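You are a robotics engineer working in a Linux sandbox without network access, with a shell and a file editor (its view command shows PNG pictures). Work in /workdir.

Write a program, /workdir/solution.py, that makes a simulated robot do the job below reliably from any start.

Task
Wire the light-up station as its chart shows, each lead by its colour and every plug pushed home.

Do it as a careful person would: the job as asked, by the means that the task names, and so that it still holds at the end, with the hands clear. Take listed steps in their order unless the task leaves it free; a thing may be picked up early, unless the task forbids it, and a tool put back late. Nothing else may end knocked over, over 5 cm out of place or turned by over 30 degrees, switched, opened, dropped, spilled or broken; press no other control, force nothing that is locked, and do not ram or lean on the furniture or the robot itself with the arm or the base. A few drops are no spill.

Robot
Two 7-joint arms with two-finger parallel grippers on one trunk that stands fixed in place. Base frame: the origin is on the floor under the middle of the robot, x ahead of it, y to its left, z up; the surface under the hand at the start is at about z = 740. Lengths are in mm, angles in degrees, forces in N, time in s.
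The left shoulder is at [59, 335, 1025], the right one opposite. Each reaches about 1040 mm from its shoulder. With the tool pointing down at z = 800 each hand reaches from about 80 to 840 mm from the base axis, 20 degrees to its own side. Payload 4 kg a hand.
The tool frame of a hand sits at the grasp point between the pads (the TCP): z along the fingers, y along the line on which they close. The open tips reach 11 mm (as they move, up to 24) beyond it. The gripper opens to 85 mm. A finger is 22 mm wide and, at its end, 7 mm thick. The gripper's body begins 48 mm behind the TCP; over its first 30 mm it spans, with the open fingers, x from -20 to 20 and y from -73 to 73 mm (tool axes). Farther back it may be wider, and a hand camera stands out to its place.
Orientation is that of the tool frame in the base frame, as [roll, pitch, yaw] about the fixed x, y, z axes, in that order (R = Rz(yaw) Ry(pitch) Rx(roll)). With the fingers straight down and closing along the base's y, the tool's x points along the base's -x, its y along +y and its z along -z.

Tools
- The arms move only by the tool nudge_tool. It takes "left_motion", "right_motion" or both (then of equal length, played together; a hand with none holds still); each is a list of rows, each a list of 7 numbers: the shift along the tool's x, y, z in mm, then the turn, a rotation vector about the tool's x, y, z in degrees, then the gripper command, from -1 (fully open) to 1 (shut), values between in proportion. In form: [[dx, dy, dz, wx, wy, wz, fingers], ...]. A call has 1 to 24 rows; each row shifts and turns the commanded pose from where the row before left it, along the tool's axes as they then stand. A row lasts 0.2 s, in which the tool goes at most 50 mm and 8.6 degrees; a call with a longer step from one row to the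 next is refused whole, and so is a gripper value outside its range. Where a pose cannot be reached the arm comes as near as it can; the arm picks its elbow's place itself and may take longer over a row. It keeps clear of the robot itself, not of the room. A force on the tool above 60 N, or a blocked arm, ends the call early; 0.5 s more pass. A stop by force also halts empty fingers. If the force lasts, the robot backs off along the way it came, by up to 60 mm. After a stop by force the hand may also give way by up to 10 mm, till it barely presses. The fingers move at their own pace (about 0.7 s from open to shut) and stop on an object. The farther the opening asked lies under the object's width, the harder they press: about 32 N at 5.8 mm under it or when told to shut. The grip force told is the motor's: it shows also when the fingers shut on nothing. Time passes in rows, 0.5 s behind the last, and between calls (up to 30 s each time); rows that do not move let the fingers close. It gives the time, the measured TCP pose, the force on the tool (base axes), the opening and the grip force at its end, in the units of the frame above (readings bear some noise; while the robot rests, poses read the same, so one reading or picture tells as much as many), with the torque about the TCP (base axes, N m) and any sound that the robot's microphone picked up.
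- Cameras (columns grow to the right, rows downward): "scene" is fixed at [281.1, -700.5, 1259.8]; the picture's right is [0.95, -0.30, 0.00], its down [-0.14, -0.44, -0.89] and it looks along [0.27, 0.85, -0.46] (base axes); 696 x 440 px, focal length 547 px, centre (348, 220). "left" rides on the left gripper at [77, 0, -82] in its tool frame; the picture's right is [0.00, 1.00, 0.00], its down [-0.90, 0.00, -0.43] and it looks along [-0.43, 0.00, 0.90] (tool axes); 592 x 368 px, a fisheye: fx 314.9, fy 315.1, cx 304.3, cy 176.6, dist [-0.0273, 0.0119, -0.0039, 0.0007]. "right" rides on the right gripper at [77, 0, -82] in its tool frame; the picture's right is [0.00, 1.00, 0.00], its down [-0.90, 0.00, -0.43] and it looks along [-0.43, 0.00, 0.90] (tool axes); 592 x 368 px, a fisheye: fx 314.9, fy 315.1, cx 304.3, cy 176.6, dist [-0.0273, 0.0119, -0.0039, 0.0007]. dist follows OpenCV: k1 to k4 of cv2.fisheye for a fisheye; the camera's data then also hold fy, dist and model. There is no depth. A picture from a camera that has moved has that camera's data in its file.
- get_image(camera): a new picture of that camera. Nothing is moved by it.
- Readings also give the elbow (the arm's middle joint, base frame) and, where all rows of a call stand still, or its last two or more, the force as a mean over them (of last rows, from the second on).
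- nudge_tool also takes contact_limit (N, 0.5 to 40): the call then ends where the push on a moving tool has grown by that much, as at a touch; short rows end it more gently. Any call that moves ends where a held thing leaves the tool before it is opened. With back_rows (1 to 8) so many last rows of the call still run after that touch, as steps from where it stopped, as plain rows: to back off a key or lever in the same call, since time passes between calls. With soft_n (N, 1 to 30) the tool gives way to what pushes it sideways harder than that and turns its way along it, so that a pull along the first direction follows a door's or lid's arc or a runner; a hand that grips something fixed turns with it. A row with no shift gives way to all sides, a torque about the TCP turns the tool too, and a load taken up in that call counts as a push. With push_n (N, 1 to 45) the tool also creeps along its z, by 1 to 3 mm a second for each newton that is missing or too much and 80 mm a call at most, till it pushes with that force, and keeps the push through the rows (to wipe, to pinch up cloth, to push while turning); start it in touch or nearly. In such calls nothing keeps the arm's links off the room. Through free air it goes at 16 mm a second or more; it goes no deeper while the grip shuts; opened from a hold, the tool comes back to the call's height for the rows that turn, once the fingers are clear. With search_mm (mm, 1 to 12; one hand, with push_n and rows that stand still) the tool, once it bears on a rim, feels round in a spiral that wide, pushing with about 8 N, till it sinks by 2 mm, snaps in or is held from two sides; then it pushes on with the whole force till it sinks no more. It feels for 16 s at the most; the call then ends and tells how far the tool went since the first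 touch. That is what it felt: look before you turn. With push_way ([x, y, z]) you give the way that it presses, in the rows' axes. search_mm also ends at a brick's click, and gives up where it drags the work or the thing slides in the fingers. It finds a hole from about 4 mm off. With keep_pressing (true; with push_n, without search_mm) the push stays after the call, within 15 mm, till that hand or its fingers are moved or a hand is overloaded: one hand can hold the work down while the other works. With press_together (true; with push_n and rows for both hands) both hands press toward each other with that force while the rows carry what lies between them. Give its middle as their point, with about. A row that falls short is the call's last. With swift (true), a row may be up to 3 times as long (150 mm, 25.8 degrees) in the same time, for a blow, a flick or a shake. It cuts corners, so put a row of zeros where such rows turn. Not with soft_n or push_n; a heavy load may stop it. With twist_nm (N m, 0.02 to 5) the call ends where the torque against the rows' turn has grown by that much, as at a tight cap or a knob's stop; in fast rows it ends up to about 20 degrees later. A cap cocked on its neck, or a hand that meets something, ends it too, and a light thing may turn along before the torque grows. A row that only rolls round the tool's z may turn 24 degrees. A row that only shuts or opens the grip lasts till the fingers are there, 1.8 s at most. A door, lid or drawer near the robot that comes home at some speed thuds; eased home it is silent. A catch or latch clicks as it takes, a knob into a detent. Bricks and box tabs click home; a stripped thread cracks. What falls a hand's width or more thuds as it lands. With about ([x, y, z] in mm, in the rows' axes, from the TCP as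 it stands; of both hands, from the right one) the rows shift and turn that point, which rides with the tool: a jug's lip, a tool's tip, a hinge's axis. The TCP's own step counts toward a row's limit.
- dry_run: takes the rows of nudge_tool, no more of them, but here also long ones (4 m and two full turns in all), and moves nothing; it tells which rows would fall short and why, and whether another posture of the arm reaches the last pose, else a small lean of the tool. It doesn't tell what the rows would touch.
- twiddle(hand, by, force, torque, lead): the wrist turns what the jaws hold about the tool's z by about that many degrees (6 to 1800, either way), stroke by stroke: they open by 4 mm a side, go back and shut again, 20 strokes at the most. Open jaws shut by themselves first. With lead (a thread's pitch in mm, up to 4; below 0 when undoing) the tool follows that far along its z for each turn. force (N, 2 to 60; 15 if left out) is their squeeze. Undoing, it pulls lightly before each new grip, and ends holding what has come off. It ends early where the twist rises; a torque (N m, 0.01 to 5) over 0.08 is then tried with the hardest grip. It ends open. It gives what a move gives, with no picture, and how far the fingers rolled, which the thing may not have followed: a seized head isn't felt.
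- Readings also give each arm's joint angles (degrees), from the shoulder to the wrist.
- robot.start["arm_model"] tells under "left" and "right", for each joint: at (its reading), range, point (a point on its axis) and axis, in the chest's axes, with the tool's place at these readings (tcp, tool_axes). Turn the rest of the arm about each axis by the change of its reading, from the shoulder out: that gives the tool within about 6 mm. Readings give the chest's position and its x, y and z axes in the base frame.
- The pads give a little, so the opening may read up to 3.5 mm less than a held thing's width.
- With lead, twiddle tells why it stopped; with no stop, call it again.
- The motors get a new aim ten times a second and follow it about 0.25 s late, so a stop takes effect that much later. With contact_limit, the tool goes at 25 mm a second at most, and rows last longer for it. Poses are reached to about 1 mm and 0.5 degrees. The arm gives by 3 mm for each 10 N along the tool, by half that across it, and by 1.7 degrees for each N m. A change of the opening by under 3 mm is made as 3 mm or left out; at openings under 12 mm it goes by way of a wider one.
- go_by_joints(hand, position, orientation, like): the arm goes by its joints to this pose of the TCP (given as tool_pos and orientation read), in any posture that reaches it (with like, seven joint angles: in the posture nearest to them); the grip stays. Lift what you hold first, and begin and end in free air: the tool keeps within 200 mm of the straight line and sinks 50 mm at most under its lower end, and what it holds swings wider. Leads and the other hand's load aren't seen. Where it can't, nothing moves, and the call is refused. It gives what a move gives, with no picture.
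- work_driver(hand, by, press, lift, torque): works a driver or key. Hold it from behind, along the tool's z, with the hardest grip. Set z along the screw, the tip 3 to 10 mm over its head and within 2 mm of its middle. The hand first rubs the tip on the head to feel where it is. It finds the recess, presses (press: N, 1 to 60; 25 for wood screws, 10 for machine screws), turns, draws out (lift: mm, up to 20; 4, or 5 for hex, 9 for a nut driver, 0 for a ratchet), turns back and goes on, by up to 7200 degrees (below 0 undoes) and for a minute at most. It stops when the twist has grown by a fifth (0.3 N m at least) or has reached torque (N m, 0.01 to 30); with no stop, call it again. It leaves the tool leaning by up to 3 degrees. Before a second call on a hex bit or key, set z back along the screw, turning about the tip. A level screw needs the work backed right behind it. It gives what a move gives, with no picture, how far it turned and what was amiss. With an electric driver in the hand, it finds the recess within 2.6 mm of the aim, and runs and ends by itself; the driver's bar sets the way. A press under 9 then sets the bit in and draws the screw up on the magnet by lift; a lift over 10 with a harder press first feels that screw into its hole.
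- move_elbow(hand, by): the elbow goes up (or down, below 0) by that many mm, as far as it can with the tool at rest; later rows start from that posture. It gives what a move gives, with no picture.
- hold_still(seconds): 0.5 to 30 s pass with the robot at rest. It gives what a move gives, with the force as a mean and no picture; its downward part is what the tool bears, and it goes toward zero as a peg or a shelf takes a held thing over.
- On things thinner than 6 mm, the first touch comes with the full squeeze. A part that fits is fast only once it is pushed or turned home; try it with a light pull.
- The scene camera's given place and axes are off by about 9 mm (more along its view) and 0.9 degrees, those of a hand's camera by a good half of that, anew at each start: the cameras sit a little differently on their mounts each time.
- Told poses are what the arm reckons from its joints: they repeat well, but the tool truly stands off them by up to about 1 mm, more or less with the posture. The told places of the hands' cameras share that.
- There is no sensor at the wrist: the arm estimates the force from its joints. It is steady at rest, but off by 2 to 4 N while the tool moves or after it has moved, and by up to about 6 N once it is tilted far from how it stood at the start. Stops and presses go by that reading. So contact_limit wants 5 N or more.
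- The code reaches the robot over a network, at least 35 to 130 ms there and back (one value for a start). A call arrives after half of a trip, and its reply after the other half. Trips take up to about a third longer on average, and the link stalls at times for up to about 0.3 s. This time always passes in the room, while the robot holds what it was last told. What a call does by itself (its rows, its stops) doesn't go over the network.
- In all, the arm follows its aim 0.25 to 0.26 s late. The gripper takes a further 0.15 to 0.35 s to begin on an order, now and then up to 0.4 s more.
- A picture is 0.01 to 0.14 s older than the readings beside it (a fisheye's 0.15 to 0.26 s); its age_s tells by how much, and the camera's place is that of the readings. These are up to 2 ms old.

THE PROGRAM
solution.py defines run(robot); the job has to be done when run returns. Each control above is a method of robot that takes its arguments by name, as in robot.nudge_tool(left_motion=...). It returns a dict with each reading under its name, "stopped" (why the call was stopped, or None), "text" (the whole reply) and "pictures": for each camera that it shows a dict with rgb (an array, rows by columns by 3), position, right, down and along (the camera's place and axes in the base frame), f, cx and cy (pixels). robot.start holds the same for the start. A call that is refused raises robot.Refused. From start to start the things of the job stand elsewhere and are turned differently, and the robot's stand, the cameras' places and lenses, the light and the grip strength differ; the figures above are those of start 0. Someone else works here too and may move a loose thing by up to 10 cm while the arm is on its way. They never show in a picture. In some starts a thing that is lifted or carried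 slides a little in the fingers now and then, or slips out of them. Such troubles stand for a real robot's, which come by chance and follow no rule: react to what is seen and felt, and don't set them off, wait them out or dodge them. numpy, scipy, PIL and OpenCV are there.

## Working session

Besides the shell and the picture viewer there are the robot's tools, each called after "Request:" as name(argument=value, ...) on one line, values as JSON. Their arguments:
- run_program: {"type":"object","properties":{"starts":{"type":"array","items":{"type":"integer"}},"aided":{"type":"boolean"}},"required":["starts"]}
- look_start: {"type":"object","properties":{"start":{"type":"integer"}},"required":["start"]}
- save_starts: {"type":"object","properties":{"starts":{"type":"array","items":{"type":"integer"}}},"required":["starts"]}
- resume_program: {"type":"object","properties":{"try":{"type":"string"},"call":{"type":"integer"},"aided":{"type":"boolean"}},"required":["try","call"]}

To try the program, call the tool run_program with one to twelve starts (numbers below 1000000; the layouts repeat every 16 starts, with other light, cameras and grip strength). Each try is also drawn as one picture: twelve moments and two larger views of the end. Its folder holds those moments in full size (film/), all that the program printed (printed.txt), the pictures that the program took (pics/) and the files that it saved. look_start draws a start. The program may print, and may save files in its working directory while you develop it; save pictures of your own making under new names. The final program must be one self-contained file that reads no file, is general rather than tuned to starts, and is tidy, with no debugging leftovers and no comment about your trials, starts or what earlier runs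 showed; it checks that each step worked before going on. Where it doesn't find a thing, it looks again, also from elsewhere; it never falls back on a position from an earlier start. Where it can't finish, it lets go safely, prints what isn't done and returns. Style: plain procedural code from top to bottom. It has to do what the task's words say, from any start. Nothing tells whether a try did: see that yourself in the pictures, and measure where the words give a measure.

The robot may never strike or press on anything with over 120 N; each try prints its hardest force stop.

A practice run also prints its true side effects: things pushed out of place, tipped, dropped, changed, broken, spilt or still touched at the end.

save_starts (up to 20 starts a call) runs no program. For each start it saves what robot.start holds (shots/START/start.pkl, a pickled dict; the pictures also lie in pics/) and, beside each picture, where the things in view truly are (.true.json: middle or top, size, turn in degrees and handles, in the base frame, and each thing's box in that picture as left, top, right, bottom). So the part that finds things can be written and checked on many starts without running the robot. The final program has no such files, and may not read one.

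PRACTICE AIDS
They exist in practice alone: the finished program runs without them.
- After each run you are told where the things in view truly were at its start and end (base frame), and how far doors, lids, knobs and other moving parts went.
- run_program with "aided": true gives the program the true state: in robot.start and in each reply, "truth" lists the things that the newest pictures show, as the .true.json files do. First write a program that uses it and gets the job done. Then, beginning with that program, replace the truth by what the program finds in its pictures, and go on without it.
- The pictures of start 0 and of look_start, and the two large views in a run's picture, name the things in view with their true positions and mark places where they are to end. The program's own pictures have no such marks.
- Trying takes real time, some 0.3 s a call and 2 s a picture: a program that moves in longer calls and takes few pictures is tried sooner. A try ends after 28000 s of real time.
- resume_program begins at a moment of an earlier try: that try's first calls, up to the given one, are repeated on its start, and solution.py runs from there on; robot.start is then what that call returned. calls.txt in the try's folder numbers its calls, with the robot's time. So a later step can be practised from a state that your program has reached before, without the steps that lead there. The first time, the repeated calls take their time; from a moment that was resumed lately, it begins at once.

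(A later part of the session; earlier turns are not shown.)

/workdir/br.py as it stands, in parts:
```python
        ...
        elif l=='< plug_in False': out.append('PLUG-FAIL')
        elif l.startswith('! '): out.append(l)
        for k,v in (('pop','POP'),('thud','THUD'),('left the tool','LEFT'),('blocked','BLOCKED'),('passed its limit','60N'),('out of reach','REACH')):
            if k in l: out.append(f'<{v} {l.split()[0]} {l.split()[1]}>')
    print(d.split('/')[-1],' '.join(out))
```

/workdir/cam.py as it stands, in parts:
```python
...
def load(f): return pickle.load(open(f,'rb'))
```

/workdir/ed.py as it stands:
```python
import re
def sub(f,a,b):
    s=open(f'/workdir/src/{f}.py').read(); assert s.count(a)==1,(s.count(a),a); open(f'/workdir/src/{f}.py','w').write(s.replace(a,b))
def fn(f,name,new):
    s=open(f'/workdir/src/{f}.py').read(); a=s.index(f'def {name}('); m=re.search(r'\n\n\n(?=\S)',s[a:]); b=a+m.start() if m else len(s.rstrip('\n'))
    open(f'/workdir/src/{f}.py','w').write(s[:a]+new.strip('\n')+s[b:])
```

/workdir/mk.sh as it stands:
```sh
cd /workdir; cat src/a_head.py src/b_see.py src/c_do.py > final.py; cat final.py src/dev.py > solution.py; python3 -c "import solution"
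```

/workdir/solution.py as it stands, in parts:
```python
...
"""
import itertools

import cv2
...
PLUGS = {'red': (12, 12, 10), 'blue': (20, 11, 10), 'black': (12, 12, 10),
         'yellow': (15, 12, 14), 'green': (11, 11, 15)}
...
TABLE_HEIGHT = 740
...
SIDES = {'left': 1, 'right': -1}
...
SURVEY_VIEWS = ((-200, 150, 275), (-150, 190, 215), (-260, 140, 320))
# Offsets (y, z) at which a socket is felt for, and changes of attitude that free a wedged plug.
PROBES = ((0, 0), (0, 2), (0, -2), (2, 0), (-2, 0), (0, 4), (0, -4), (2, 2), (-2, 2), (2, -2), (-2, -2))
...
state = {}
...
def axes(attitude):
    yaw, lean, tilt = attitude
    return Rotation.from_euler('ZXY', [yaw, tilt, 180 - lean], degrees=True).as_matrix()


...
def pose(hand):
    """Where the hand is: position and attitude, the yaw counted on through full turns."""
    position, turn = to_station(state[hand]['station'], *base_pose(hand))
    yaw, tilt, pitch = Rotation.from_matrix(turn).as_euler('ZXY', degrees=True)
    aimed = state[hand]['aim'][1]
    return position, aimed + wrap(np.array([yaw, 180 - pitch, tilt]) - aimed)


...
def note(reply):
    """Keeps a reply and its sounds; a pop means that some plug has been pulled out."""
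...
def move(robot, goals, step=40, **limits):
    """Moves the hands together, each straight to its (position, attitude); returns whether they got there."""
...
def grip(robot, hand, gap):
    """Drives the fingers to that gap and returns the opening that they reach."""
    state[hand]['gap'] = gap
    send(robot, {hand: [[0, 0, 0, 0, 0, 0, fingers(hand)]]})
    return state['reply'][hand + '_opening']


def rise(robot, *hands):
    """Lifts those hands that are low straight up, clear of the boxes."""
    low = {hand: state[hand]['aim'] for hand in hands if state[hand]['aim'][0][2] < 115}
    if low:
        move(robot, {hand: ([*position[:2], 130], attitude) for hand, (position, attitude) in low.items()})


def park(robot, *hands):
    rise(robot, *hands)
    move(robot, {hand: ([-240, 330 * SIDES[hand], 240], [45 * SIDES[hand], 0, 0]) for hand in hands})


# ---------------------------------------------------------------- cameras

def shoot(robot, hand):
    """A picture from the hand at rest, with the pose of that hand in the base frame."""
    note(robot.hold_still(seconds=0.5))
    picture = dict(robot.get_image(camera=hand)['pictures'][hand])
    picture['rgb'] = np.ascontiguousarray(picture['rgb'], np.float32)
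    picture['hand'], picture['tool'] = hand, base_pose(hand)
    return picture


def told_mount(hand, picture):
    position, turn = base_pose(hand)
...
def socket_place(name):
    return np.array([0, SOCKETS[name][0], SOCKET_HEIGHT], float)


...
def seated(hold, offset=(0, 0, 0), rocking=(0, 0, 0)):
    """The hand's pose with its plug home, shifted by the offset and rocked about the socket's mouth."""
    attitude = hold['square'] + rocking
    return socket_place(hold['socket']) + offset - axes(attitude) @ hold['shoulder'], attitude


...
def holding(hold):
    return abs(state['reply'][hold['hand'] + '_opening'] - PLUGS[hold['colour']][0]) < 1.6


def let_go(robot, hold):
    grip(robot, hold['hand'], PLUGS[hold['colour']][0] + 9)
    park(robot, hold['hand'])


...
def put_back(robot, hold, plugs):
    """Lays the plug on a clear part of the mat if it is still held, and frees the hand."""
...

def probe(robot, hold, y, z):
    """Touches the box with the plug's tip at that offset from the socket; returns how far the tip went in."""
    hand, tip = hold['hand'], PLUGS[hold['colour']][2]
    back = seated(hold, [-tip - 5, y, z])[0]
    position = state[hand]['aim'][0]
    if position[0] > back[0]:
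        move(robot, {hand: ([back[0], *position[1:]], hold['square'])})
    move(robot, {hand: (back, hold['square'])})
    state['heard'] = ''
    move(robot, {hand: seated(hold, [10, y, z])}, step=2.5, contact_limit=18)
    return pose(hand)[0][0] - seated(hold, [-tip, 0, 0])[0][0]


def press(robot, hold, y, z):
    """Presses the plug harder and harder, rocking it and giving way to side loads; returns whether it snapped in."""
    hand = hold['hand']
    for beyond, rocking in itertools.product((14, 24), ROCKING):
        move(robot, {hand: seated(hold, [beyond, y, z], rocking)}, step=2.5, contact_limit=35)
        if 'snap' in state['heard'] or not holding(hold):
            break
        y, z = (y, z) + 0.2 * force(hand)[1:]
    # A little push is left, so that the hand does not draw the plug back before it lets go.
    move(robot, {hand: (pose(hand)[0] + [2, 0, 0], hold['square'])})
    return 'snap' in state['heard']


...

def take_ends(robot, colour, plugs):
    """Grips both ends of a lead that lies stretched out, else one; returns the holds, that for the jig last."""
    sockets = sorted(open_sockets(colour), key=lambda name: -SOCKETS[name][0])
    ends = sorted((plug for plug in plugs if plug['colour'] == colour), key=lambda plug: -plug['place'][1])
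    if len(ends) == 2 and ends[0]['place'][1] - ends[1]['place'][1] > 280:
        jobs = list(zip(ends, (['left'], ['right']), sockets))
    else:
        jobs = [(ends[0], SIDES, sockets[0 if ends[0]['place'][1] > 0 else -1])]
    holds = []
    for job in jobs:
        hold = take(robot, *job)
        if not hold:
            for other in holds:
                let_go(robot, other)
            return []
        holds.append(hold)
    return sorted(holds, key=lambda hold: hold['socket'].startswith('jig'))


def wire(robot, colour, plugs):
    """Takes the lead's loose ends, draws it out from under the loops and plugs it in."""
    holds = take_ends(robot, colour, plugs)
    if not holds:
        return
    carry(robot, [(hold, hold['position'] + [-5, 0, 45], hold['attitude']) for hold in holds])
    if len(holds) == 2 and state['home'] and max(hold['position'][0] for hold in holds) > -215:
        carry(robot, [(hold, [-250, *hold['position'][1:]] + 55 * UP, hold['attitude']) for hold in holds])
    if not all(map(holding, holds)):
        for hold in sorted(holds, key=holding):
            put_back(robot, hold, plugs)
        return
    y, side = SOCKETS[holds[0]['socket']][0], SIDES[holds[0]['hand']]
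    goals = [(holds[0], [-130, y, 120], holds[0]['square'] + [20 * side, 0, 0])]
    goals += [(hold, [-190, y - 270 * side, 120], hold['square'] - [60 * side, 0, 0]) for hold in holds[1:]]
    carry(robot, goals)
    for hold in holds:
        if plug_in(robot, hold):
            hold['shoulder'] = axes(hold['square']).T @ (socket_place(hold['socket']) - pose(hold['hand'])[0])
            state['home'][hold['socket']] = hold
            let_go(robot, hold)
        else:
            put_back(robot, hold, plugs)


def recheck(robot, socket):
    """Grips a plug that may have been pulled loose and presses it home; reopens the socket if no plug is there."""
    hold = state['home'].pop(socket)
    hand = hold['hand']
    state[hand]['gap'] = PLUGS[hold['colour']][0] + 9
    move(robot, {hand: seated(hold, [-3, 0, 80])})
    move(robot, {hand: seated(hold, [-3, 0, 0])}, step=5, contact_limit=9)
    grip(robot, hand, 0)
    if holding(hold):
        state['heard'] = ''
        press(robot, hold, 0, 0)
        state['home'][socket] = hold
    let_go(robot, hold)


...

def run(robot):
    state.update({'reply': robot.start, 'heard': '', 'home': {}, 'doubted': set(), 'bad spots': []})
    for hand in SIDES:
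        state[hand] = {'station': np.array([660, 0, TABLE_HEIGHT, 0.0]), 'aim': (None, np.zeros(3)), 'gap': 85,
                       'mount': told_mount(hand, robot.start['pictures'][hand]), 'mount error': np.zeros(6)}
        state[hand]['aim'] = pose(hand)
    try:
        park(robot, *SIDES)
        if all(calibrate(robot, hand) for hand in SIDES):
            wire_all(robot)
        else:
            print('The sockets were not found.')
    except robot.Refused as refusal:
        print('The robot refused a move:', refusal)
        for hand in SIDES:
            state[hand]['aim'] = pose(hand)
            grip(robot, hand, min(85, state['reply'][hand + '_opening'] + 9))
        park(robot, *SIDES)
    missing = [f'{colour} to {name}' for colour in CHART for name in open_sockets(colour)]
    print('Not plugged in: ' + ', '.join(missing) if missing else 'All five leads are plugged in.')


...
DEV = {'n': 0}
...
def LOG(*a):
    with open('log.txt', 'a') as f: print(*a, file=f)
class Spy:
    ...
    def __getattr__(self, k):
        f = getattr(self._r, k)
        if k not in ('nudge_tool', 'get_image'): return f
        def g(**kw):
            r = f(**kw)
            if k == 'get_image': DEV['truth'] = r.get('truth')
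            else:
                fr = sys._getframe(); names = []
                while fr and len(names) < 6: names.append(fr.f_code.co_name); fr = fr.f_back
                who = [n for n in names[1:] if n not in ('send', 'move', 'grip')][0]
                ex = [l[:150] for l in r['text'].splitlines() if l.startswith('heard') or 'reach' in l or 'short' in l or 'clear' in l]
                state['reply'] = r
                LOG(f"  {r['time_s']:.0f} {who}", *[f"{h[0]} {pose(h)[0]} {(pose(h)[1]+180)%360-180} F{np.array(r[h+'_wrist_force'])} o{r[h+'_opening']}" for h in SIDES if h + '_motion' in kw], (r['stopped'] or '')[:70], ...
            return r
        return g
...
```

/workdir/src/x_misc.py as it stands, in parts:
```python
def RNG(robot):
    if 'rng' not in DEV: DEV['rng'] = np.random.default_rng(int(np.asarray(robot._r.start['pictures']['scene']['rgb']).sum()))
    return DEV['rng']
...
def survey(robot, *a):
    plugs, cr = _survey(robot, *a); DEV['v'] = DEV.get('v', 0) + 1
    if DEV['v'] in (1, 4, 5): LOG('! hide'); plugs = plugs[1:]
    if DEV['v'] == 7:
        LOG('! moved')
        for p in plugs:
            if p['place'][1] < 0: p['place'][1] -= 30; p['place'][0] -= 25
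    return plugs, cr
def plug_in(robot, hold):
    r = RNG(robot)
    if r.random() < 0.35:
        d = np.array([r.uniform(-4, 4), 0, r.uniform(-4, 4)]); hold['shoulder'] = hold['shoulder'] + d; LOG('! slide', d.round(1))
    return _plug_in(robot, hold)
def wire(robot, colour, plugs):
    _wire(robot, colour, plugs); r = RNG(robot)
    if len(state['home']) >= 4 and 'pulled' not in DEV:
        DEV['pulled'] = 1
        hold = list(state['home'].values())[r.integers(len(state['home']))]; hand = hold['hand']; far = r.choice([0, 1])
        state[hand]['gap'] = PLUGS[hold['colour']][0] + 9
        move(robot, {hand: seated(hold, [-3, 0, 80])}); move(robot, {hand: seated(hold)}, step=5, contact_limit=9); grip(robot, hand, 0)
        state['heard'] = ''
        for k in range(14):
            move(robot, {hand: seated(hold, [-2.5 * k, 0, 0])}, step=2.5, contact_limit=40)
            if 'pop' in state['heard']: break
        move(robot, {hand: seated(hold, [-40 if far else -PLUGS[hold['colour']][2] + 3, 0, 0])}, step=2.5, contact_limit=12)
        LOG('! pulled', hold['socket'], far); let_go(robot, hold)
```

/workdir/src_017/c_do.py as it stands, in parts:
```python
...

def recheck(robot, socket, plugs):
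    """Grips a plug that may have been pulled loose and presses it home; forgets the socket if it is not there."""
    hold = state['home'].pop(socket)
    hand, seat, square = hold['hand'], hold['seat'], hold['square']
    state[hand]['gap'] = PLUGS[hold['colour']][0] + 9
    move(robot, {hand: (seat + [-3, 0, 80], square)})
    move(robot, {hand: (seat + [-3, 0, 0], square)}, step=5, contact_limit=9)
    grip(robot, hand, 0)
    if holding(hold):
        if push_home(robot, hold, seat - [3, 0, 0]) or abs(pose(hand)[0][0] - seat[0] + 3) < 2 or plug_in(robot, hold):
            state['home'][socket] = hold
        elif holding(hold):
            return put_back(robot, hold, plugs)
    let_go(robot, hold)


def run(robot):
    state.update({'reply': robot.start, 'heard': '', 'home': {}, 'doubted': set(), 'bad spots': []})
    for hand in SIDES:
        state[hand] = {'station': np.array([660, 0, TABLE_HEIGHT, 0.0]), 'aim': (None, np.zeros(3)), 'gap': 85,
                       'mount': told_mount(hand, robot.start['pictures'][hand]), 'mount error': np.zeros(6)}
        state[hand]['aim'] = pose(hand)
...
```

```bash
cd /workdir && python3 br.py 'runs/024*'
```

```text
024_start13 ! nosearch [659.7 0.3 740. -0.] ! nosearch ! nosearch [659.9 0.5 740.1 0.1] s0:10 ! hide s1:10 shift(black [-152 -148] -88 0) [-170 -165 6] s2:10 BLUE + ! slide [ 1.4  0.  -0.1] + s3:8 ! hide s4:8 ! hide s5:8 RED + ! slide [-0.  0. -2.] + <POP 250 wire> ! pulled jig VIDEO 1 s6:6 ! moved recheck X14 recheck X14 recheck recheck X14 s7:7 BLUE + s8:6 YELLOW + + s9:4 BLACK ! slide [-2.2  0.  -2.9] + + s10:2 GREEN + + s11:0
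024_start15 ! nosearch [659.8 -99.8 739.9 0.1] ! nosearch <REACH 42 calibrate> ! nosearch <REACH 50 calibrate> [659.5 -99. 740.1 0.1] s0:10 blue>black ! hide s1:10 blue>black rake(red [-22 237] 80 0) s2:10 blue>black shift(black [-165 -143] -100 0) [-175 -175 6] s3:10 blue>black ! hide s4:10 blue>black ! hide s5:10 blue>black shift(red [ -52 -163] -92 0) [ -55 -230 6] s6:10 blue>black ! moved RED TAKE-FAIL s7:10 blue>black RED + <REACH 243 carry> <REACH 244 carry> <REACH 244 carry> <REACH 245 carry> <REACH 246 probe> <REACH 248 probe> x-52.8 <REACH 249 probe> <REACH 251 probe> x-44.6 <REACH 251 probe> <REACH 253 probe> x-31.1 <REACH 254 probe> <REACH 256 probe> x-23.7 <REACH 256 probe> <REACH 258 probe> x-15.9 <REACH 259 probe> <REACH 260 probe> x-12.8 <REACH 261 probe> <REACH 262 probe> x-9.8 <REACH 263 probe> <REACH 264 probe> x-8.6 <REACH 264 probe> <REACH 265 probe> x-6.1 <REACH 266 probe> <REACH 267 probe> x-2.9 <REACH 269 probe> <REACH 270 probe> x-1.5 <REACH 272 probe> <REACH 274 probe> x1.8 <REACH 275 press> <REACH 279 press> <REACH 280 press> <REACH 281 press> <REACH 282 press> <REACH 284 press> <REACH 284 press> <BLOCKED 288 press> X14 PLUG-FAIL put_back s8:9 blue>black shift(yellow [-192 -232] -88 0) [-195 -260 6] s9:9 blue>black RED <REACH 356 carry> <REACH 356 carry> <REACH 357 carry> <REACH 358 carry> <REACH 359 carry> <REACH 360 carry> <REACH 360 probe> <REACH 365 probe> x-43.3 <REACH 366 probe> <REACH 367 probe> x-37.6 <REACH 368 probe> <REACH 370 probe> x-19.4 <REACH 371 probe> <REACH 372 probe> x-13.1 <REACH 373 probe> <REACH 379 press> <REACH 384 press> <REACH 385 press> <REACH 387 press> <REACH 388 press> <REACH 389 press> <REACH 390 press> <BLOCKED 394 press> X14 <REACH 406 probe> x-15.9 <REACH 406 probe> <REACH 407 probe> x-12.4 <REACH 408 probe> <REACH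 409 probe> x-10.5 <REACH 410 probe> <REACH 411 probe> x-8.6 <REACH 412 probe> <REACH 414 probe> x-1.8 <REACH 415 probe> <REACH 416 probe> <REACH 418 probe> x2.6 <REACH 418 probe> <REACH 419 probe> <REACH 421 probe> <REACH 422 press> <REACH 423 press> X14 PLUG-FAIL put_back s10:9 blue>black RED <REACH 469 carry> <REACH 470 carry> <REACH 471 carry> <REACH 472 carry> <REACH 472 carry> <REACH 473 carry> <REACH 474 probe> <REACH 482 probe> x-16.1 <REACH 483 probe> <REACH 484 probe> x-13.7 <REACH 484 probe> <REACH 486 probe> x-12.0 <REACH 486 probe> <REACH 488 probe> x-5.9 <REACH 489 probe> <REACH 490 probe> x-4.2 <REACH 490 probe> <REACH 491 probe> <REACH 493 probe> x0.2 <REACH 494 probe> <REACH 494 probe> <REACH 495 probe> x0.8 <REACH 496 probe> <REACH 497 probe> <REACH 498 probe> x2.0 <REACH 499 probe> <REACH 500 probe> <REACH 501 probe> x1.9 <REACH 502 probe> <REACH 502 probe> <REACH 504 probe> x2.0 <REACH 505 probe> <REACH 505 probe> <REACH 506 probe> x2.0 <REACH 507 probe> <REACH 508 probe> <REACH 509 probe> x2.0 <REACH 510 press> <REACH 515 press> <REACH 516 press> <REACH 518 press> <REACH 519 press> <REACH 522 press> <BLOCKED 524 press> <REACH 524 press> <REACH 529 press> <REACH 533 press> X14 PLUG-FAIL put_back s11:9 blue>black RED <REACH 570 carry> <REACH 571 carry> ! slide [ 0.2  0.  -4. ] <REACH 572 carry> <REACH 573 carry> <REACH 574 carry> <REACH 574 carry> <REACH 575 probe> <REACH 577 probe> x-69.7 <REACH 578 probe> <REACH 582 probe> x-36.1 <REACH 583 probe> <REACH 585 probe> x-23.8 <REACH 586 probe> x1.5 <REACH 591 probe> <REACH 592 probe> <REACH 592 probe> x1.4 <REACH 593 probe> <REACH 594 probe> <REACH 595 probe> x1.5 <REACH 596 probe> <REACH 597 probe> <REACH 598 probe> x1.4 <REACH 600 probe> <REACH 601 probe> x1.5 <REACH 602 probe> <REACH 603 probe> <REACH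 604 probe> x1.5 <REACH 605 probe> <REACH 605 probe> <REACH 606 probe> x1.4 <REACH 607 probe> <REACH 608 probe> <REACH 609 probe> x1.5 <REACH 610 probe> <REACH 610 probe> <REACH 612 probe> x1.5 <REACH 613 press> <REACH 614 press> <REACH 616 press> <BLOCKED 625 press> <REACH 626 press> <REACH 627 press> <REACH 629 press> <REACH 630 press> <REACH 634 press> <REACH 635 press> <REACH 636 press> X14 PLUG-FAIL put_back s12:9 blue>black BLUE ! slide [ 2.1  0.  -1.8] + ! slide [3.6 0.  0.2] + s13:7 BLACK + <REACH 757 carry> <REACH 758 carry> <REACH 758 carry> <REACH 759 carry> <REACH 760 probe> <REACH 761 probe> x-84.4 <REACH 762 probe> <REACH 766 probe> x-55.4 <REACH 767 probe> <REACH 768 probe> x-51.0 <REACH 769 probe> <REACH 770 probe> x-43.6 <REACH 771 probe> <REACH 772 probe> x-41.4 <REACH 773 probe> <REACH 774 probe> x-38.8 <REACH 775 probe> <REACH 776 probe> x-36.2 <REACH 777 probe> <REACH 778 probe> x-33.9 <REACH 778 probe> <REACH 779 probe> x-32.0 <REACH 780 probe> <REACH 781 probe> x-30.1 <REACH 782 probe> <REACH 783 probe> x-27.2 <REACH 784 probe> <REACH 785 probe> x-26.3 <REACH 786 press> <REACH 788 press> <REACH 789 press> <REACH 790 press> <REACH 791 press> <REACH 792 press> <REACH 793 press> <REACH 794 press> <REACH 796 press> <REACH 797 press> <REACH 798 press> <REACH 799 press> <REACH 800 press> <REACH 801 press> <REACH 802 press> X14 PLUG-FAIL put_back <POP 828 wire> ! pulled supply 3V 0 s14:6 recheck X14 recheck X14 recheck recheck X14 s15:6 s16:6 s17:6 BLACK ! slide [-0.   0.  -2.5] + s18:5 s19:5 s20:5 YELLOW + ! slide [ 3.5  0.  -3.8] x-3.4 x-4.4 x-4.1 x-4.4 x-3.8 + s21:4 rake(black [ -9 304] -72 0) s22:3 s23:3 s24:3 GREEN ! slide [0.8 0.  1.7] + + s25:1 s26:1 s27:1
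024_start17 ! nosearch [659.4 0.1 740. -0.] ! nosearch ! nosearch [659.5 0.9 739.9 0.1] s0:10 ! hide s1:10 rake(red [-21 183] 84 0) s2:10 RED ! slide [-2.8  0.  -1.2] + + s3:8 ! hide s4:7 ! hide s5:8 BLUE + ! slide [0.2 0.  0.7] + <POP 243 wire> ! pulled generator VIDEO 0 s6:6 ! moved recheck <LEFT 271 press> X8 recheck X14 recheck X14 recheck X14 s7:6 BLACK + ! slide [0.2 0.  3.9] + s8:4 YELLOW ! slide [ 3.1  0.  -1.8] + ! slide [-1.8  0.   2.7] +2 s9:2 GREEN + + s10:0
024_start18 ! nosearch [659.5 100.5 740. -0.] ! nosearch ! nosearch [658.8 101. 739.7 0.1] s0:10 ! hide s1:10 rake(red [ -29 -204] -84 0) s2:10 BLUE + ! slide [-2.4  0.  -3.4] X14 X14 PLUG-FAIL put_back s3:9 ! hide s4:9 ! hide s5:9 BLUE + s6:8 ! moved RED TAKE-FAIL s7:8 RED + + <POP 342 wire> ! pulled jig VIDEO 1 s8:6 recheck X14 recheck X14 recheck recheck X14 s9:7 BLUE ! slide [-0.8  0.  -1.2] + s10:6 BLACK + ! slide [-3.1  0.  -2.5] + s11:4 YELLOW + ! slide [-1.5  0.   1.2] + s12:2 GREEN ! slide [-1.8  0.  -0.7] + + s13:0
```

```bash
cd /workdir && cat > lg.py <<'E'
import re,sys
f,start,n=sys.argv[1],sys.argv[2],int(sys.argv[3]); occ=int(sys.argv[4]) if len(sys.argv)>4 else 0; w=int(sys.argv[5]) if len(sys.argv)>5 else 150
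L=open(f'runs/{f}/log.txt').read().splitlines(); i=[k for k,l in enumerate(L) if start in l][occ]
for l in L[i:i+n]: print(re.sub(r'stopped in row \d+ \(\w+ hand\): the force on the tool changed( by as muc?h?)?','STOP',re.sub(r'\s+',' ',l))[:w])
E
python3 lg.py 024_start15 '> calibrate right' 12 0 260; python3 lg.py 024_start15 '> plug_in <r red' 4 0 260;  python3 lg.py 024_start17 '! pulled' 4; python3 lg.py 024_start17 '> recheck' 16 0 200
python3 - <<'E'
import pickle,glob,numpy as np
st=pickle.load(open('/workdir/shots/15/start.pkl','rb'))
for h in ('left','right'): print(h,[j['range'] for j in st['arm_model'][h]['joints']] if 'joints' in st['arm_model'][h] else st['arm_model'][h].keys())
for s in range(16):
    st=pickle.load(open(f'/workdir/shots/{s}/start.pkl','rb')); print(s,np.round(st['left_joint angles']).astype(int),np.round(st['right_joint angles']).astype(int),np.round(st['chest position']).astype(int))
E
```

```text
> calibrate right
 40 calibrate r [-160.8 -61. 170.1] [-0.2 30.1 0.2] F[-0.7 -0.7 0. ] o85.3 
 pic 10 calibrate right
! nosearch
 42 calibrate r [-168.4 -50.9 169.7] [ 0.1 29.9 -0.3] F[-0.5 -0.6 0.9] o85.3 right hand out of reach, approached as far as the arm can: row 1 (row 1: joint 1 at its end (1 is at the shoulder); short by 26.0 mm and 0.0 degrees)
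 pic 11 calibrate right
! nosearch
 46 calibrate r [-129.5 -158.4 169.4] [ 0. 30. 0.2] F[-2.1 -0.2 -0.9] o85.3 
 pic 12 calibrate right
 50 calibrate r [-79.1 21.3 117.7] [-18.8 26. 0.4] F[-1.5 -0.5 0.8] o85.3 right hand out of reach, approached as far as the arm can: row 4 (row 4: joint 1 at its end (1 is at the shoulder); short by 38.0 mm and 6.0 degrees)
 pic 13 calibrate right
 52 calibrate r [-59.6 -0.2 99.9] [ 0.2 30. -0.3] F[-1.3 -0.1 0.2] o85.3 
> plug_in <r red jig LAMP [-92. 0. 0.]>
 243 carry r [-101.2 50.3 95.4] [-5.7 -0.1 0.1] F[-0.5 -0.5 -0.3] o11.9 right hand out of reach, approached as far as the arm can: row 9 (row 9: joint 1 at its end (1 is at the shoulder); short by 19.0 mm and 6.0 degrees)
 244 carry r [-100.3 49.9 96.4] [-5.8 -0.1 0.1] F[-1.3 0.5 -0.8] o11.9 right hand out of reach, approached as far as the arm can: row 1 (row 1: joint 1 at its end (1 is at the shoulder); short by 18.0 mm and 6.0 degrees)
 244 carry r [-97.2 49.6 95.1] [-5.8 0. 0.6] F[-0.2 1.7 0. ] o11.9 right hand out of reach, approached as far as the arm can: row 1 (row 1: joint 1 at its end (1 is at the shoulder); short by 21.0 mm and 2.0 degrees)
! pulled generator VIDEO 0
 245 let_go r [ -24.3 -129.7 58.1] [ 0.4 -0.2 0. ] F[-0.4 -1.2 -0.1] o28.8 
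 246 rise r [ -24. -129.4 129.4] [ 0.4 -0.1 0. ] F[ 0.4 -0.2 -0.9] o28.8 
 249 park r [-241.3 -330. 239.6] [-44.8 0. 0. ] F[ 0.2 -1.2 -0.3] o28.8 
> recheck generator VIDEO
 258 recheck r [ -19.6 -129.6 138.2] [-0.1 -0.1 -0.3] F[-0.6 -1. -0.4] o29.2 
 261 recheck r [ -19.6 -129.5 58.9] [0.3 0.1 0.3] F[ 1.1 -0.2 0.2] o29.2 
 263 recheck r [ -19.8 -129.7 59.2] [0.2 0.1 0.3] F[0.4 0.3 0.2] o20.0 
> press
 264 press r [ -16.7 -130.3 59.5] [ 0.6 -2. -0.2] F[-27.7 -7.8 10.6] o20.0 
 266 press r [ -16.4 -131.2 59.6] [ 0.3 -1.9 2.5] F[-24.4 -5. 4.3] o20.0 
 266 press r [ -15.6 -128.9 60.6] [ 0.7 -1.8 -2.9] F[-23.8 -3.1 4.6] o20.0 
 267 press r [ -16.6 -130.3 59.8] [0.5 1.1 0. ] F[-21.3 -4. 1.7] o20.0 
 268 press r [ -13.5 -130.4 61.7] [ 0.5 -4.9 0. ] F[-19. -2.1 3.3] o20.0 
 269 press r [ -14.6 -131.1 61.7] [ 2.7 -1.7 0.3] F[-19. -0.7 -0.3] o20.0 
 270 press r [ -14.3 -130. 62. ] [-1. -1.6 0.3] F[-18.6 -0.9 1.7] o20.0 
 271 press r [ -10.9 -122.8 65.6] [ 0.6 -0.6 0.5] F[ 0.3 -1.5 -0.5] o0.0 stopped in row 4 (right hand): the held thing left the tool; the comma
 272 press r [ -10.7 -122. 65. ] [ 0.1 -0.5 -0.1] F[-5.2 -3. 0.8] o0.0 
< press False
 274 let_go r [ -10.8 -121.8 65.1] [ 0.1 -0.5 -0.1] F[-0.4 -2.1 -0.6] o28.8 
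left dict_keys(['at', 'range', 'point', 'axis', 'slides', 'tcp', 'tool_axes'])
right dict_keys(['at', 'range', 'point', 'axis', 'slides', 'tcp', 'tool_axes'])
0 [ -8  22 -50  84  17  82 138] [-12  32 -50  81  25  78 141] [   0    0 1025]
1 [ -8  23 -33  80  13  80 155] [-25  33 -62  87  29  78 140] [   0    0 1025]
2 [-49  33 -89  84  33  94 143] [ 17  22 -23  70   8  90 141] [   0    0 1025]
3 [-24  22 -49  85  17  80 155] [  0  16 -34  79   9  87 146] [   0    0 1025]
4 [ -2  13 -30  87   7  82 151] [-14  29 -49  79  22  81 145] [   0    0 1025]
5 [-40  27 -88  88  27  90 133] [-23  33 -61  85  29  79 140] [   0    0 1025]
6 [-25  33 -68  78  30  88 140] [ -8  30 -46  76  21  82 144] [   0    0 1025]
7 [ -4  19 -41  84  12  82 143] [-35  20 -74  90  20  85 141] [   0    0 1025]
8 [ -7  29 -41  78  19  80 146] [-10  19 -48  84  14  84 142] [   0    0 1025]
9 [  4  14 -25  83   6  84 150] [-32  33 -70  89  32  80 140] [   0    0 1025]
10 [ 13  21 -24  83   9  78 142] [-21  30 -55  87  25  76 144] [   0    0 1025]
11 [ -4  20 -43  87  14  78 140] [-14  17 -48  89  12  80 146] [   0    0 1025]
12 [  2  18 -36  77  11  88 143] [-24  18 -60  89  16  82 143] [   0    0 1025]
13 [ -9  26 -38  81  16  79 150] [  0  17 -35  80  10  86 146] [   0    0 1025]
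14 [ 10  20 -28  79  10  83 142] [-31  34 -72  84  32  85 139] [   0    0 1025]
15 [ -4  22 -44  86  16  79 138] [128 -28  80  92  28  93 132] [   0    0 1025]
```

```bash
cd /workdir && python3 - <<'E'
import pickle,glob,numpy as np
st=pickle.load(open('/workdir/shots/15/start.pkl','rb'))
for h in ('left','right'): print(h,np.round(st['arm_model'][h]['range']).tolist())
for s in range(16,36):
    st=pickle.load(open(f'/workdir/shots/{s}/start.pkl','rb')); a=np.r_[st['left_joint angles'],st['right_joint angles']]
    b=pickle.load(open(f'/workdir/shots/{s%16}/start.pkl','rb')); b=np.r_[b['left_joint angles'],b['right_joint angles']]
    if abs(a-b).max()>3: print(s,a.round())
from ed import *
sub('dev',"""o{r[h+'_opening']}" for h""","""o{r[h+'_opening']} J{np.round(r[h+'_joint angles']).astype(int).tolist()}" for h""")
open('src/x_post.py','w').write('''
def run(robot):
    state.update({'reply': robot.start, 'heard': '', 'home': {}, 'doubted': set(), 'bad spots': []})
    for hand in SIDES:
        state[hand] = {'station': np.array([660, 0, TABLE_HEIGHT, 0.0]), 'aim': (None, np.zeros(3)), 'gap': 85}
        state[hand]['aim'] = pose(hand)
    J = lambda: print(*[np.round(state['reply'][h + '_joint angles']).astype(int) for h in SIDES], *[np.round(state['reply'][h + '_elbow']) for h in SIDES], state['reply']['time_s'])
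    J(); park(robot, *SIDES); J()
    for hand in SIDES:
        r = state['reply']
        like = [-10, 25, -45, 85, 20, 80, 100 if hand == 'left' else 190]
        note(robot.go_by_joints(hand=hand, position=r[hand + '_tool_pos'], orientation=r[hand + '_orientation'], like=like))
        print(state['reply']['stopped'], pose(hand)); J()
''')
E
sh mk.sh; cat src/x_post.py >> solution.py
```

```text
left [[-175.0, 175.0], [-126.0, 126.0], [-175.0, 175.0], [2.0, 145.0], [-175.0, 175.0], [-117.0, 117.0], [-175.0, 175.0]]
right [[-175.0, 175.0], [-126.0, 126.0], [-175.0, 175.0], [2.0, 145.0], [-175.0, 175.0], [-117.0, 117.0], [-175.0, 175.0]]
16 [ -8.  26. -38.  79.  16.  81. 151.  -3.  32. -41.  76.  20.  79. 143.]
17 [ -2.  13. -30.  88.   7.  81. 151.  -8.  19. -45.  87.  14.  80. 142.]
18 [-23.  22. -48.  84.  16.  82. 156.  19.  21. -19.  77.   7.  83. 143.]
19 [-37.  27. -85.  87.  26.  91. 133.  -9.  18. -44.  88.  13.  80. 144.]
20 [-24.  32. -64.  81.  28.  84. 141.  -6.  20. -43.  86.  13.  80. 142.]
21 [ -2.  29. -35.  77.  16.  79. 147. -28.  30. -66.  80.  27.  87. 144.]
22 [-10.  17. -45.  84.  12.  84. 145.  -8.  32. -46.  78.  23.  80. 142.]
23 [-37.  27. -85.  88.  27.  90. 132. -17.  32. -55.  82.  26.  79. 141.]
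24 [ -8.  27. -37.  83.  16.  75. 150. -18.  29. -53.  80.  23.  82. 145.]
25 [-14.  28. -49.  78.  21.  83. 146. -19.  31. -55.  84.  25.  78. 143.]
26 [-14.  24. -60.  84.  21.  84. 134. -41.  18. -77.  88.  18.  88. 144.]
27 [-14.  31. -50.  82.  23.  79. 143.  -4.  30. -41.  74.  19.  82. 145.]
28 [-29.  24. -76.  82.  23.  91. 136.  -7.  20. -45.  86.  14.  79. 141.]
29 [-30.  20. -71.  84.  19.  90. 140. -20.  30. -56.  81.  25.  82. 144.]
30 [  8.  17. -26.  79.   7.  86. 147. -18.  19. -57.  85.  16.  85. 141.]
31 [  22.   22.  -16.   68.    6.   91.  143.   40.   37.   80.   90.  -36.
   83. -138.]
32 [ -1.  10. -25.  84.   4.  87. 156. -27.  19. -64.  90.  17.  82. 142.]
33 [ -8.  32. -48.  75.  23.  83. 142. -21.  33. -62.  80.  29.  84. 140.]
34 [  35.   28.   67.   77.  -25.   91. -152.   -1.   32.  -40.   72.   20.
   82.  143.]
35 [-37.  27. -84.  90.  27.  88. 132. -35.  20. -74.  89.  20.  85. 141.]
```

Request:
run_program(starts=[15,2])

```text
start 15: the program ran to its end; ended at 9 s after 3 calls; force stops 0; side effects: none; picture: runs/025_start15/film.png
truly, at the start (base frame, mm): red lead middle [622.0, -64.0, 742.0]; red plug middle [636.0, 137.0, 746.0], turned -4.0 degrees; red plug middle [607.0, -265.0, 746.0], turned 176.0 degrees; blue lead middle [532.0, -56.0, 744.0]; blue plug middle [515.0, 144.0, 745.0], turned 3.0 degrees; blue plug middle [540.0, -257.0, 745.0], turned 178.0 degrees; black lead middle [550.0, -51.0, 742.0]; black plug middle [595.0, 145.0, 746.0], turned -15.0 degrees; black plug middle [495.0, -244.0, 746.0], turned 170.0 degrees; yellow lead middle [465.0, -132.0, 742.0]; yellow plug middle [460.0, 71.0, 746.0], turned 1.0 degrees; yellow plug middle [468.0, -335.0, 746.0], turned -179.0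 degrees; green lead middle [429.0, -138.0, 742.0]; green plug middle [430.0, 65.0, 745.0], turned 0.0 degrees; green plug middle [427.0, -342.0, 745.0], turned 180.0 degrees
truly, at the end (base frame, mm): red lead middle [622.0, -64.0, 742.0]; red plug middle [636.0, 137.0, 746.0], turned -4.0 degrees; red plug middle [607.0, -265.0, 746.0], turned 176.0 degrees; blue lead middle [532.0, -56.0, 744.0]; blue plug middle [515.0, 144.0, 745.0], turned 3.0 degrees; blue plug middle [540.0, -257.0, 745.0], turned 178.0 degrees; black lead middle [550.0, -51.0, 742.0]; black plug middle [595.0, 145.0, 746.0], turned -15.0 degrees; black plug middle [495.0, -244.0, 746.0], turned 170.0 degrees; yellow lead middle [465.0, -132.0, 742.0]; yellow plug middle [460.0, 71.0, 746.0], turned 1.0 degrees; yellow plug middle [468.0, -335.0, 746.0], turned -179.0 degrees; green lead middle [429.0, -138.0, 742.0]; green plug middle [430.0, 65.0, 745.0], turned 0.0 degrees; green plug middle [427.0, -342.0, 745.0], turned 180.0 degrees; brass guide plate middle [500.0, -545.0, 744.0], turned -86.0 degrees
[ -4  22 -44  86  16  79 138] [128 -28  80  92  28  93 132] [ 212.  348. 1417.] [ 188. -475. 1399.] 0.0
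[-26  14 -31 106   8  62 127] [121 -29  99 108  30  70 103] [ 146.  378. 1434.] [ 174. -493. 1396.] 2.0
None (array([-240.6,  330.3,  238.6]), array([44.9, -0.2,  0. ]))
[-35  16 -43 106  12  63 122] [121 -29  99 108  31  70 103] [ 149.  401. 1430.] [ 173. -493. 1396.] 3.3
None (array([-240.2, -329.9,  240.1]), array([-44.7,  -0.1,  -0.1]))
[-35  16 -43 106  12  63 122] [  2  11   3 107  -1  62 136] [ 148.  400. 1430.] [ 143. -332. 1437.] 9.4

start 2: the program ran to its end; ended at 7 s after 3 calls; force stops 0; side effects: none; picture: runs/025_start2/film.png
truly, at the start (base frame, mm): red lead middle [619.0, 96.0, 742.0]; red plug middle [606.0, 297.0, 746.0], turned 3.0 degrees; red plug middle [630.0, -105.0, 746.0], turned -177.0 degrees; blue lead middle [562.0, 81.0, 742.0]; blue plug middle [566.0, 282.0, 745.0], turned -1.0 degrees; blue plug middle [557.0, -120.0, 745.0], turned 179.0 degrees; black lead middle [505.0, 134.0, 742.0]; black plug middle [499.0, 335.0, 746.0], turned 2.0 degrees; black plug middle [510.0, -67.0, 746.0], turned -178.0 degrees; yellow lead middle [459.0, 105.0, 742.0]; yellow plug middle [458.0, 308.0, 746.0], turned 0.0 degrees; yellow plug middle [459.0, -98.0, 746.0], turned -180.0 degrees; green lead middle [415.0, 125.0, 742.0]; green plug middle [417.0, 328.0, 745.0], turned -1.0 degrees; green plug middle [411.0, -79.0, 745.0], turned 179.0 degrees; brass guide plate middle [500.0, -345.0, 744.0], turned -86.0 degrees
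truly, at the end (base frame, mm): red lead middle [619.0, 96.0, 742.0]; red plug middle [606.0, 297.0, 746.0], turned 3.0 degrees; red plug middle [630.0, -105.0, 746.0], turned -177.0 degrees; blue lead middle [562.0, 81.0, 742.0]; blue plug middle [566.0, 282.0, 745.0], turned -1.0 degrees; blue plug middle [557.0, -120.0, 745.0], turned 179.0 degrees; black lead middle [505.0, 134.0, 742.0]; black plug middle [499.0, 335.0, 746.0], turned 2.0 degrees; black plug middle [510.0, -67.0, 746.0], turned -178.0 degrees; yellow lead middle [459.0, 105.0, 742.0]; yellow plug middle [458.0, 308.0, 746.0], turned 0.0 degrees; yellow plug middle [459.0, -98.0, 746.0], turned -180.0 degrees; green lead middle [415.0, 125.0, 742.0]; green plug middle [417.0, 328.0, 745.0], turned -1.0 degrees; green plug middle [411.0, -79.0, 745.0], turned 179.0 degrees; brass guide plate middle [500.0, -345.0, 744.0], turned -86.0 degrees
[-49  33 -89  84  33  94 143] [ 17  22 -23  70   8  90 141] [ 197.  505. 1382.] [ 210. -290. 1416.] 0.0
[-52  28 -74 105  29  69 104] [ -7  12  -8 106   2  62 133] [ 171.  486. 1400.] [ 144. -346. 1437.] 2.7
None (array([-239.7,  329.7,  240.2]), array([45. , -0. ,  0.3]))
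[-35  16 -44 105  13  64 121] [ -7  12  -8 106   2  62 133] [ 149.  401. 1430.] [ 144. -346. 1437.] 4.8
None (array([-239.7, -329.3,  239.7]), array([-45.2,  -0.1,  -0.2]))
[-35  16 -44 105  13  64 121] [  1  12   1 107   0  62 135] [ 150.  401. 1430.] [ 144. -334. 1437.] 6.7
```

```bash
cd /workdir && python3 - <<'E'
from ed import *
sub('a_head','''# Offsets (y, z) at which''','''# Joint angles of a parked arm; from this posture it reaches the whole station.
PARKED_JOINTS = np.array([-20, 14, -25, 106, 6, 62, 128])
# Offsets (y, z) at which''')
fn('a_head','park','''
def park(robot, *hands):
    """Takes the hands out to their sides, and brings an arm that is in an awkward posture into the usual one."""
    goals = {hand: (np.array([-240, 330 * SIDES[hand], 240]), np.array([45 * SIDES[hand], 0, 0])) for hand in hands}
    rise(robot, *hands)
    move(robot, goals)
    for hand, (position, attitude) in goals.items():
        if abs(state['reply'][hand + '_joint angles'] - PARKED_JOINTS).max() > 40:
            station = state[hand]['station']
            place = station[:3] + Rotation.from_euler('z', station[3], degrees=True).apply(position)
            turn = Rotation.from_matrix(axes(attitude + [station[3], 0, 0])).as_euler('xyz', degrees=True)
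            with contextlib.suppress(robot.Refused):
                note(robot.go_by_joints(hand=hand, position=place.tolist(), orientation=turn.tolist(),
                                        like=PARKED_JOINTS.tolist()))
                state[hand]['aim'] = position, attitude
                state[hand]['aim'] = pose(hand)
''')
sub('a_head','import itertools\n','import contextlib\nimport itertools\n')
sub('c_do','''    # A little push is left, so that the hand does not draw the plug back before it lets go.
    move(robot, {hand: (pose(hand)[0] + [2, 0, 0], hold['square'])})
    return''','''    ease_off(robot, hold)
    return''')
sub('c_do','''def probe(''','''def ease_off(robot, hold):
    """Leaves only a little push on the plug, so that the hand does not draw it back before letting go."""
    move(robot, {hold['hand']: (pose(hold['hand'])[0] + [2, 0, 0], hold['square'])})


def probe(''')
sub('c_do','''def take_ends(''','''def connect(robot, hold, plugs):
    """Plugs the held plug in and notes how it sits, or else lays it down again."""
    if plug_in(robot, hold):
        hold['shoulder'] = axes(hold['square']).T @ (socket_place(hold['socket']) - pose(hold['hand'])[0])
        state['home'][hold['socket']] = hold
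        let_go(robot, hold)
    else:
        put_back(robot, hold, plugs)


def take_ends(''')
sub('c_do','''    for hold in holds:
        if plug_in(robot, hold):
            hold['shoulder'] = axes(hold['square']).T @ (socket_place(hold['socket']) - pose(hold['hand'])[0])
            state['home'][hold['socket']] = hold
            let_go(robot, hold)
        else:
            put_back(robot, hold, plugs)
''','''    for hold in holds:
        connect(robot, hold, plugs)
''')
fn('c_do','recheck','''
def recheck(robot, socket, plugs):
    """Tries a plug that may have come loose with a light pull; if it follows or is gone, its socket is open again."""
    hold = state['home'].pop(socket)
    hand = hold['hand']
    state[hand]['gap'] = PLUGS[hold['colour']][0] + 9
    move(robot, {hand: seated(hold, [-3, 0, 80])})
    move(robot, {hand: seated(hold, [-3, 0, 0])}, step=5, contact_limit=9)
    grip(robot, hand, 0)
    state['heard'] = ''
    if not holding(hold):
        let_go(robot, hold)
    elif move(robot, {hand: seated(hold, [-25, 0, 0])}, step=1.5, contact_limit=10) or 'pop' in state['heard']:
        move(robot, {hand: seated(hold, [-25, 0, 0])}, step=5)
        connect(robot, hold, plugs)
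    else:
        move(robot, {hand: seated(hold, [8, 0, 0])}, step=2.5, contact_limit=30)
        ease_off(robot, hold)
        state['home'][socket] = hold
        let_go(robot, hold)
''')
sub('c_do',"                recheck(robot, socket)\n","                recheck(robot, socket, plugs)\n")
sub('dev',"        if k not in ('nudge_tool', 'get_image'): return f\n","        if k == 'go_by_joints': LOG('! joints', *[state['reply'][h + '_joint angles'] for h in SIDES])\n        if k not in ('nudge_tool', 'get_image'): return f\n")
s=open('br.py').read()
s=s.replace("        elif l.startswith('! '): out.append(l)","        elif l.startswith('! joints'): out.append('J')\n        elif l.startswith('! '): out.append(l)")
s=s.replace("            if k in l: out.append(","            if k in l and not out[-1].startswith('<'+v): out.append(")
s=s.replace("print(d.split('/')[-1],' '.join(out))","print(d.split('/')[-1],' '.join(out)[:1300])")
open('br.py','w').write(s)
s=open('src/x_misc.py').read()
s=s.replace("def plug_in(robot, hold):","""_probe = probe
def probe(robot, hold, y, z):
    if RNG(robot).random() < 0.15 and DEV.get('d', 0) < 2:
        DEV['d'] = DEV.get('d', 0) + 1; LOG('! DROP at socket', hold['socket'])
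        grip(robot, hold['hand'], 34); robot.hold_still(seconds=0.5); grip(robot, hold['hand'], 0)
    return _probe(robot, hold, y, z)
def plug_in(robot, hold):""").replace("r.random() < 0.35","r.random() < 0.1").replace("in (1, 4, 5)","in (4,)").replace("far = r.choice([0, 1])","far = r.choice([0, 0, 1])")
open('src/x_misc.py','w').write(s)
E
sh mk.sh; cat src/x_misc.py >> solution.py
```

```text
(no output)
```

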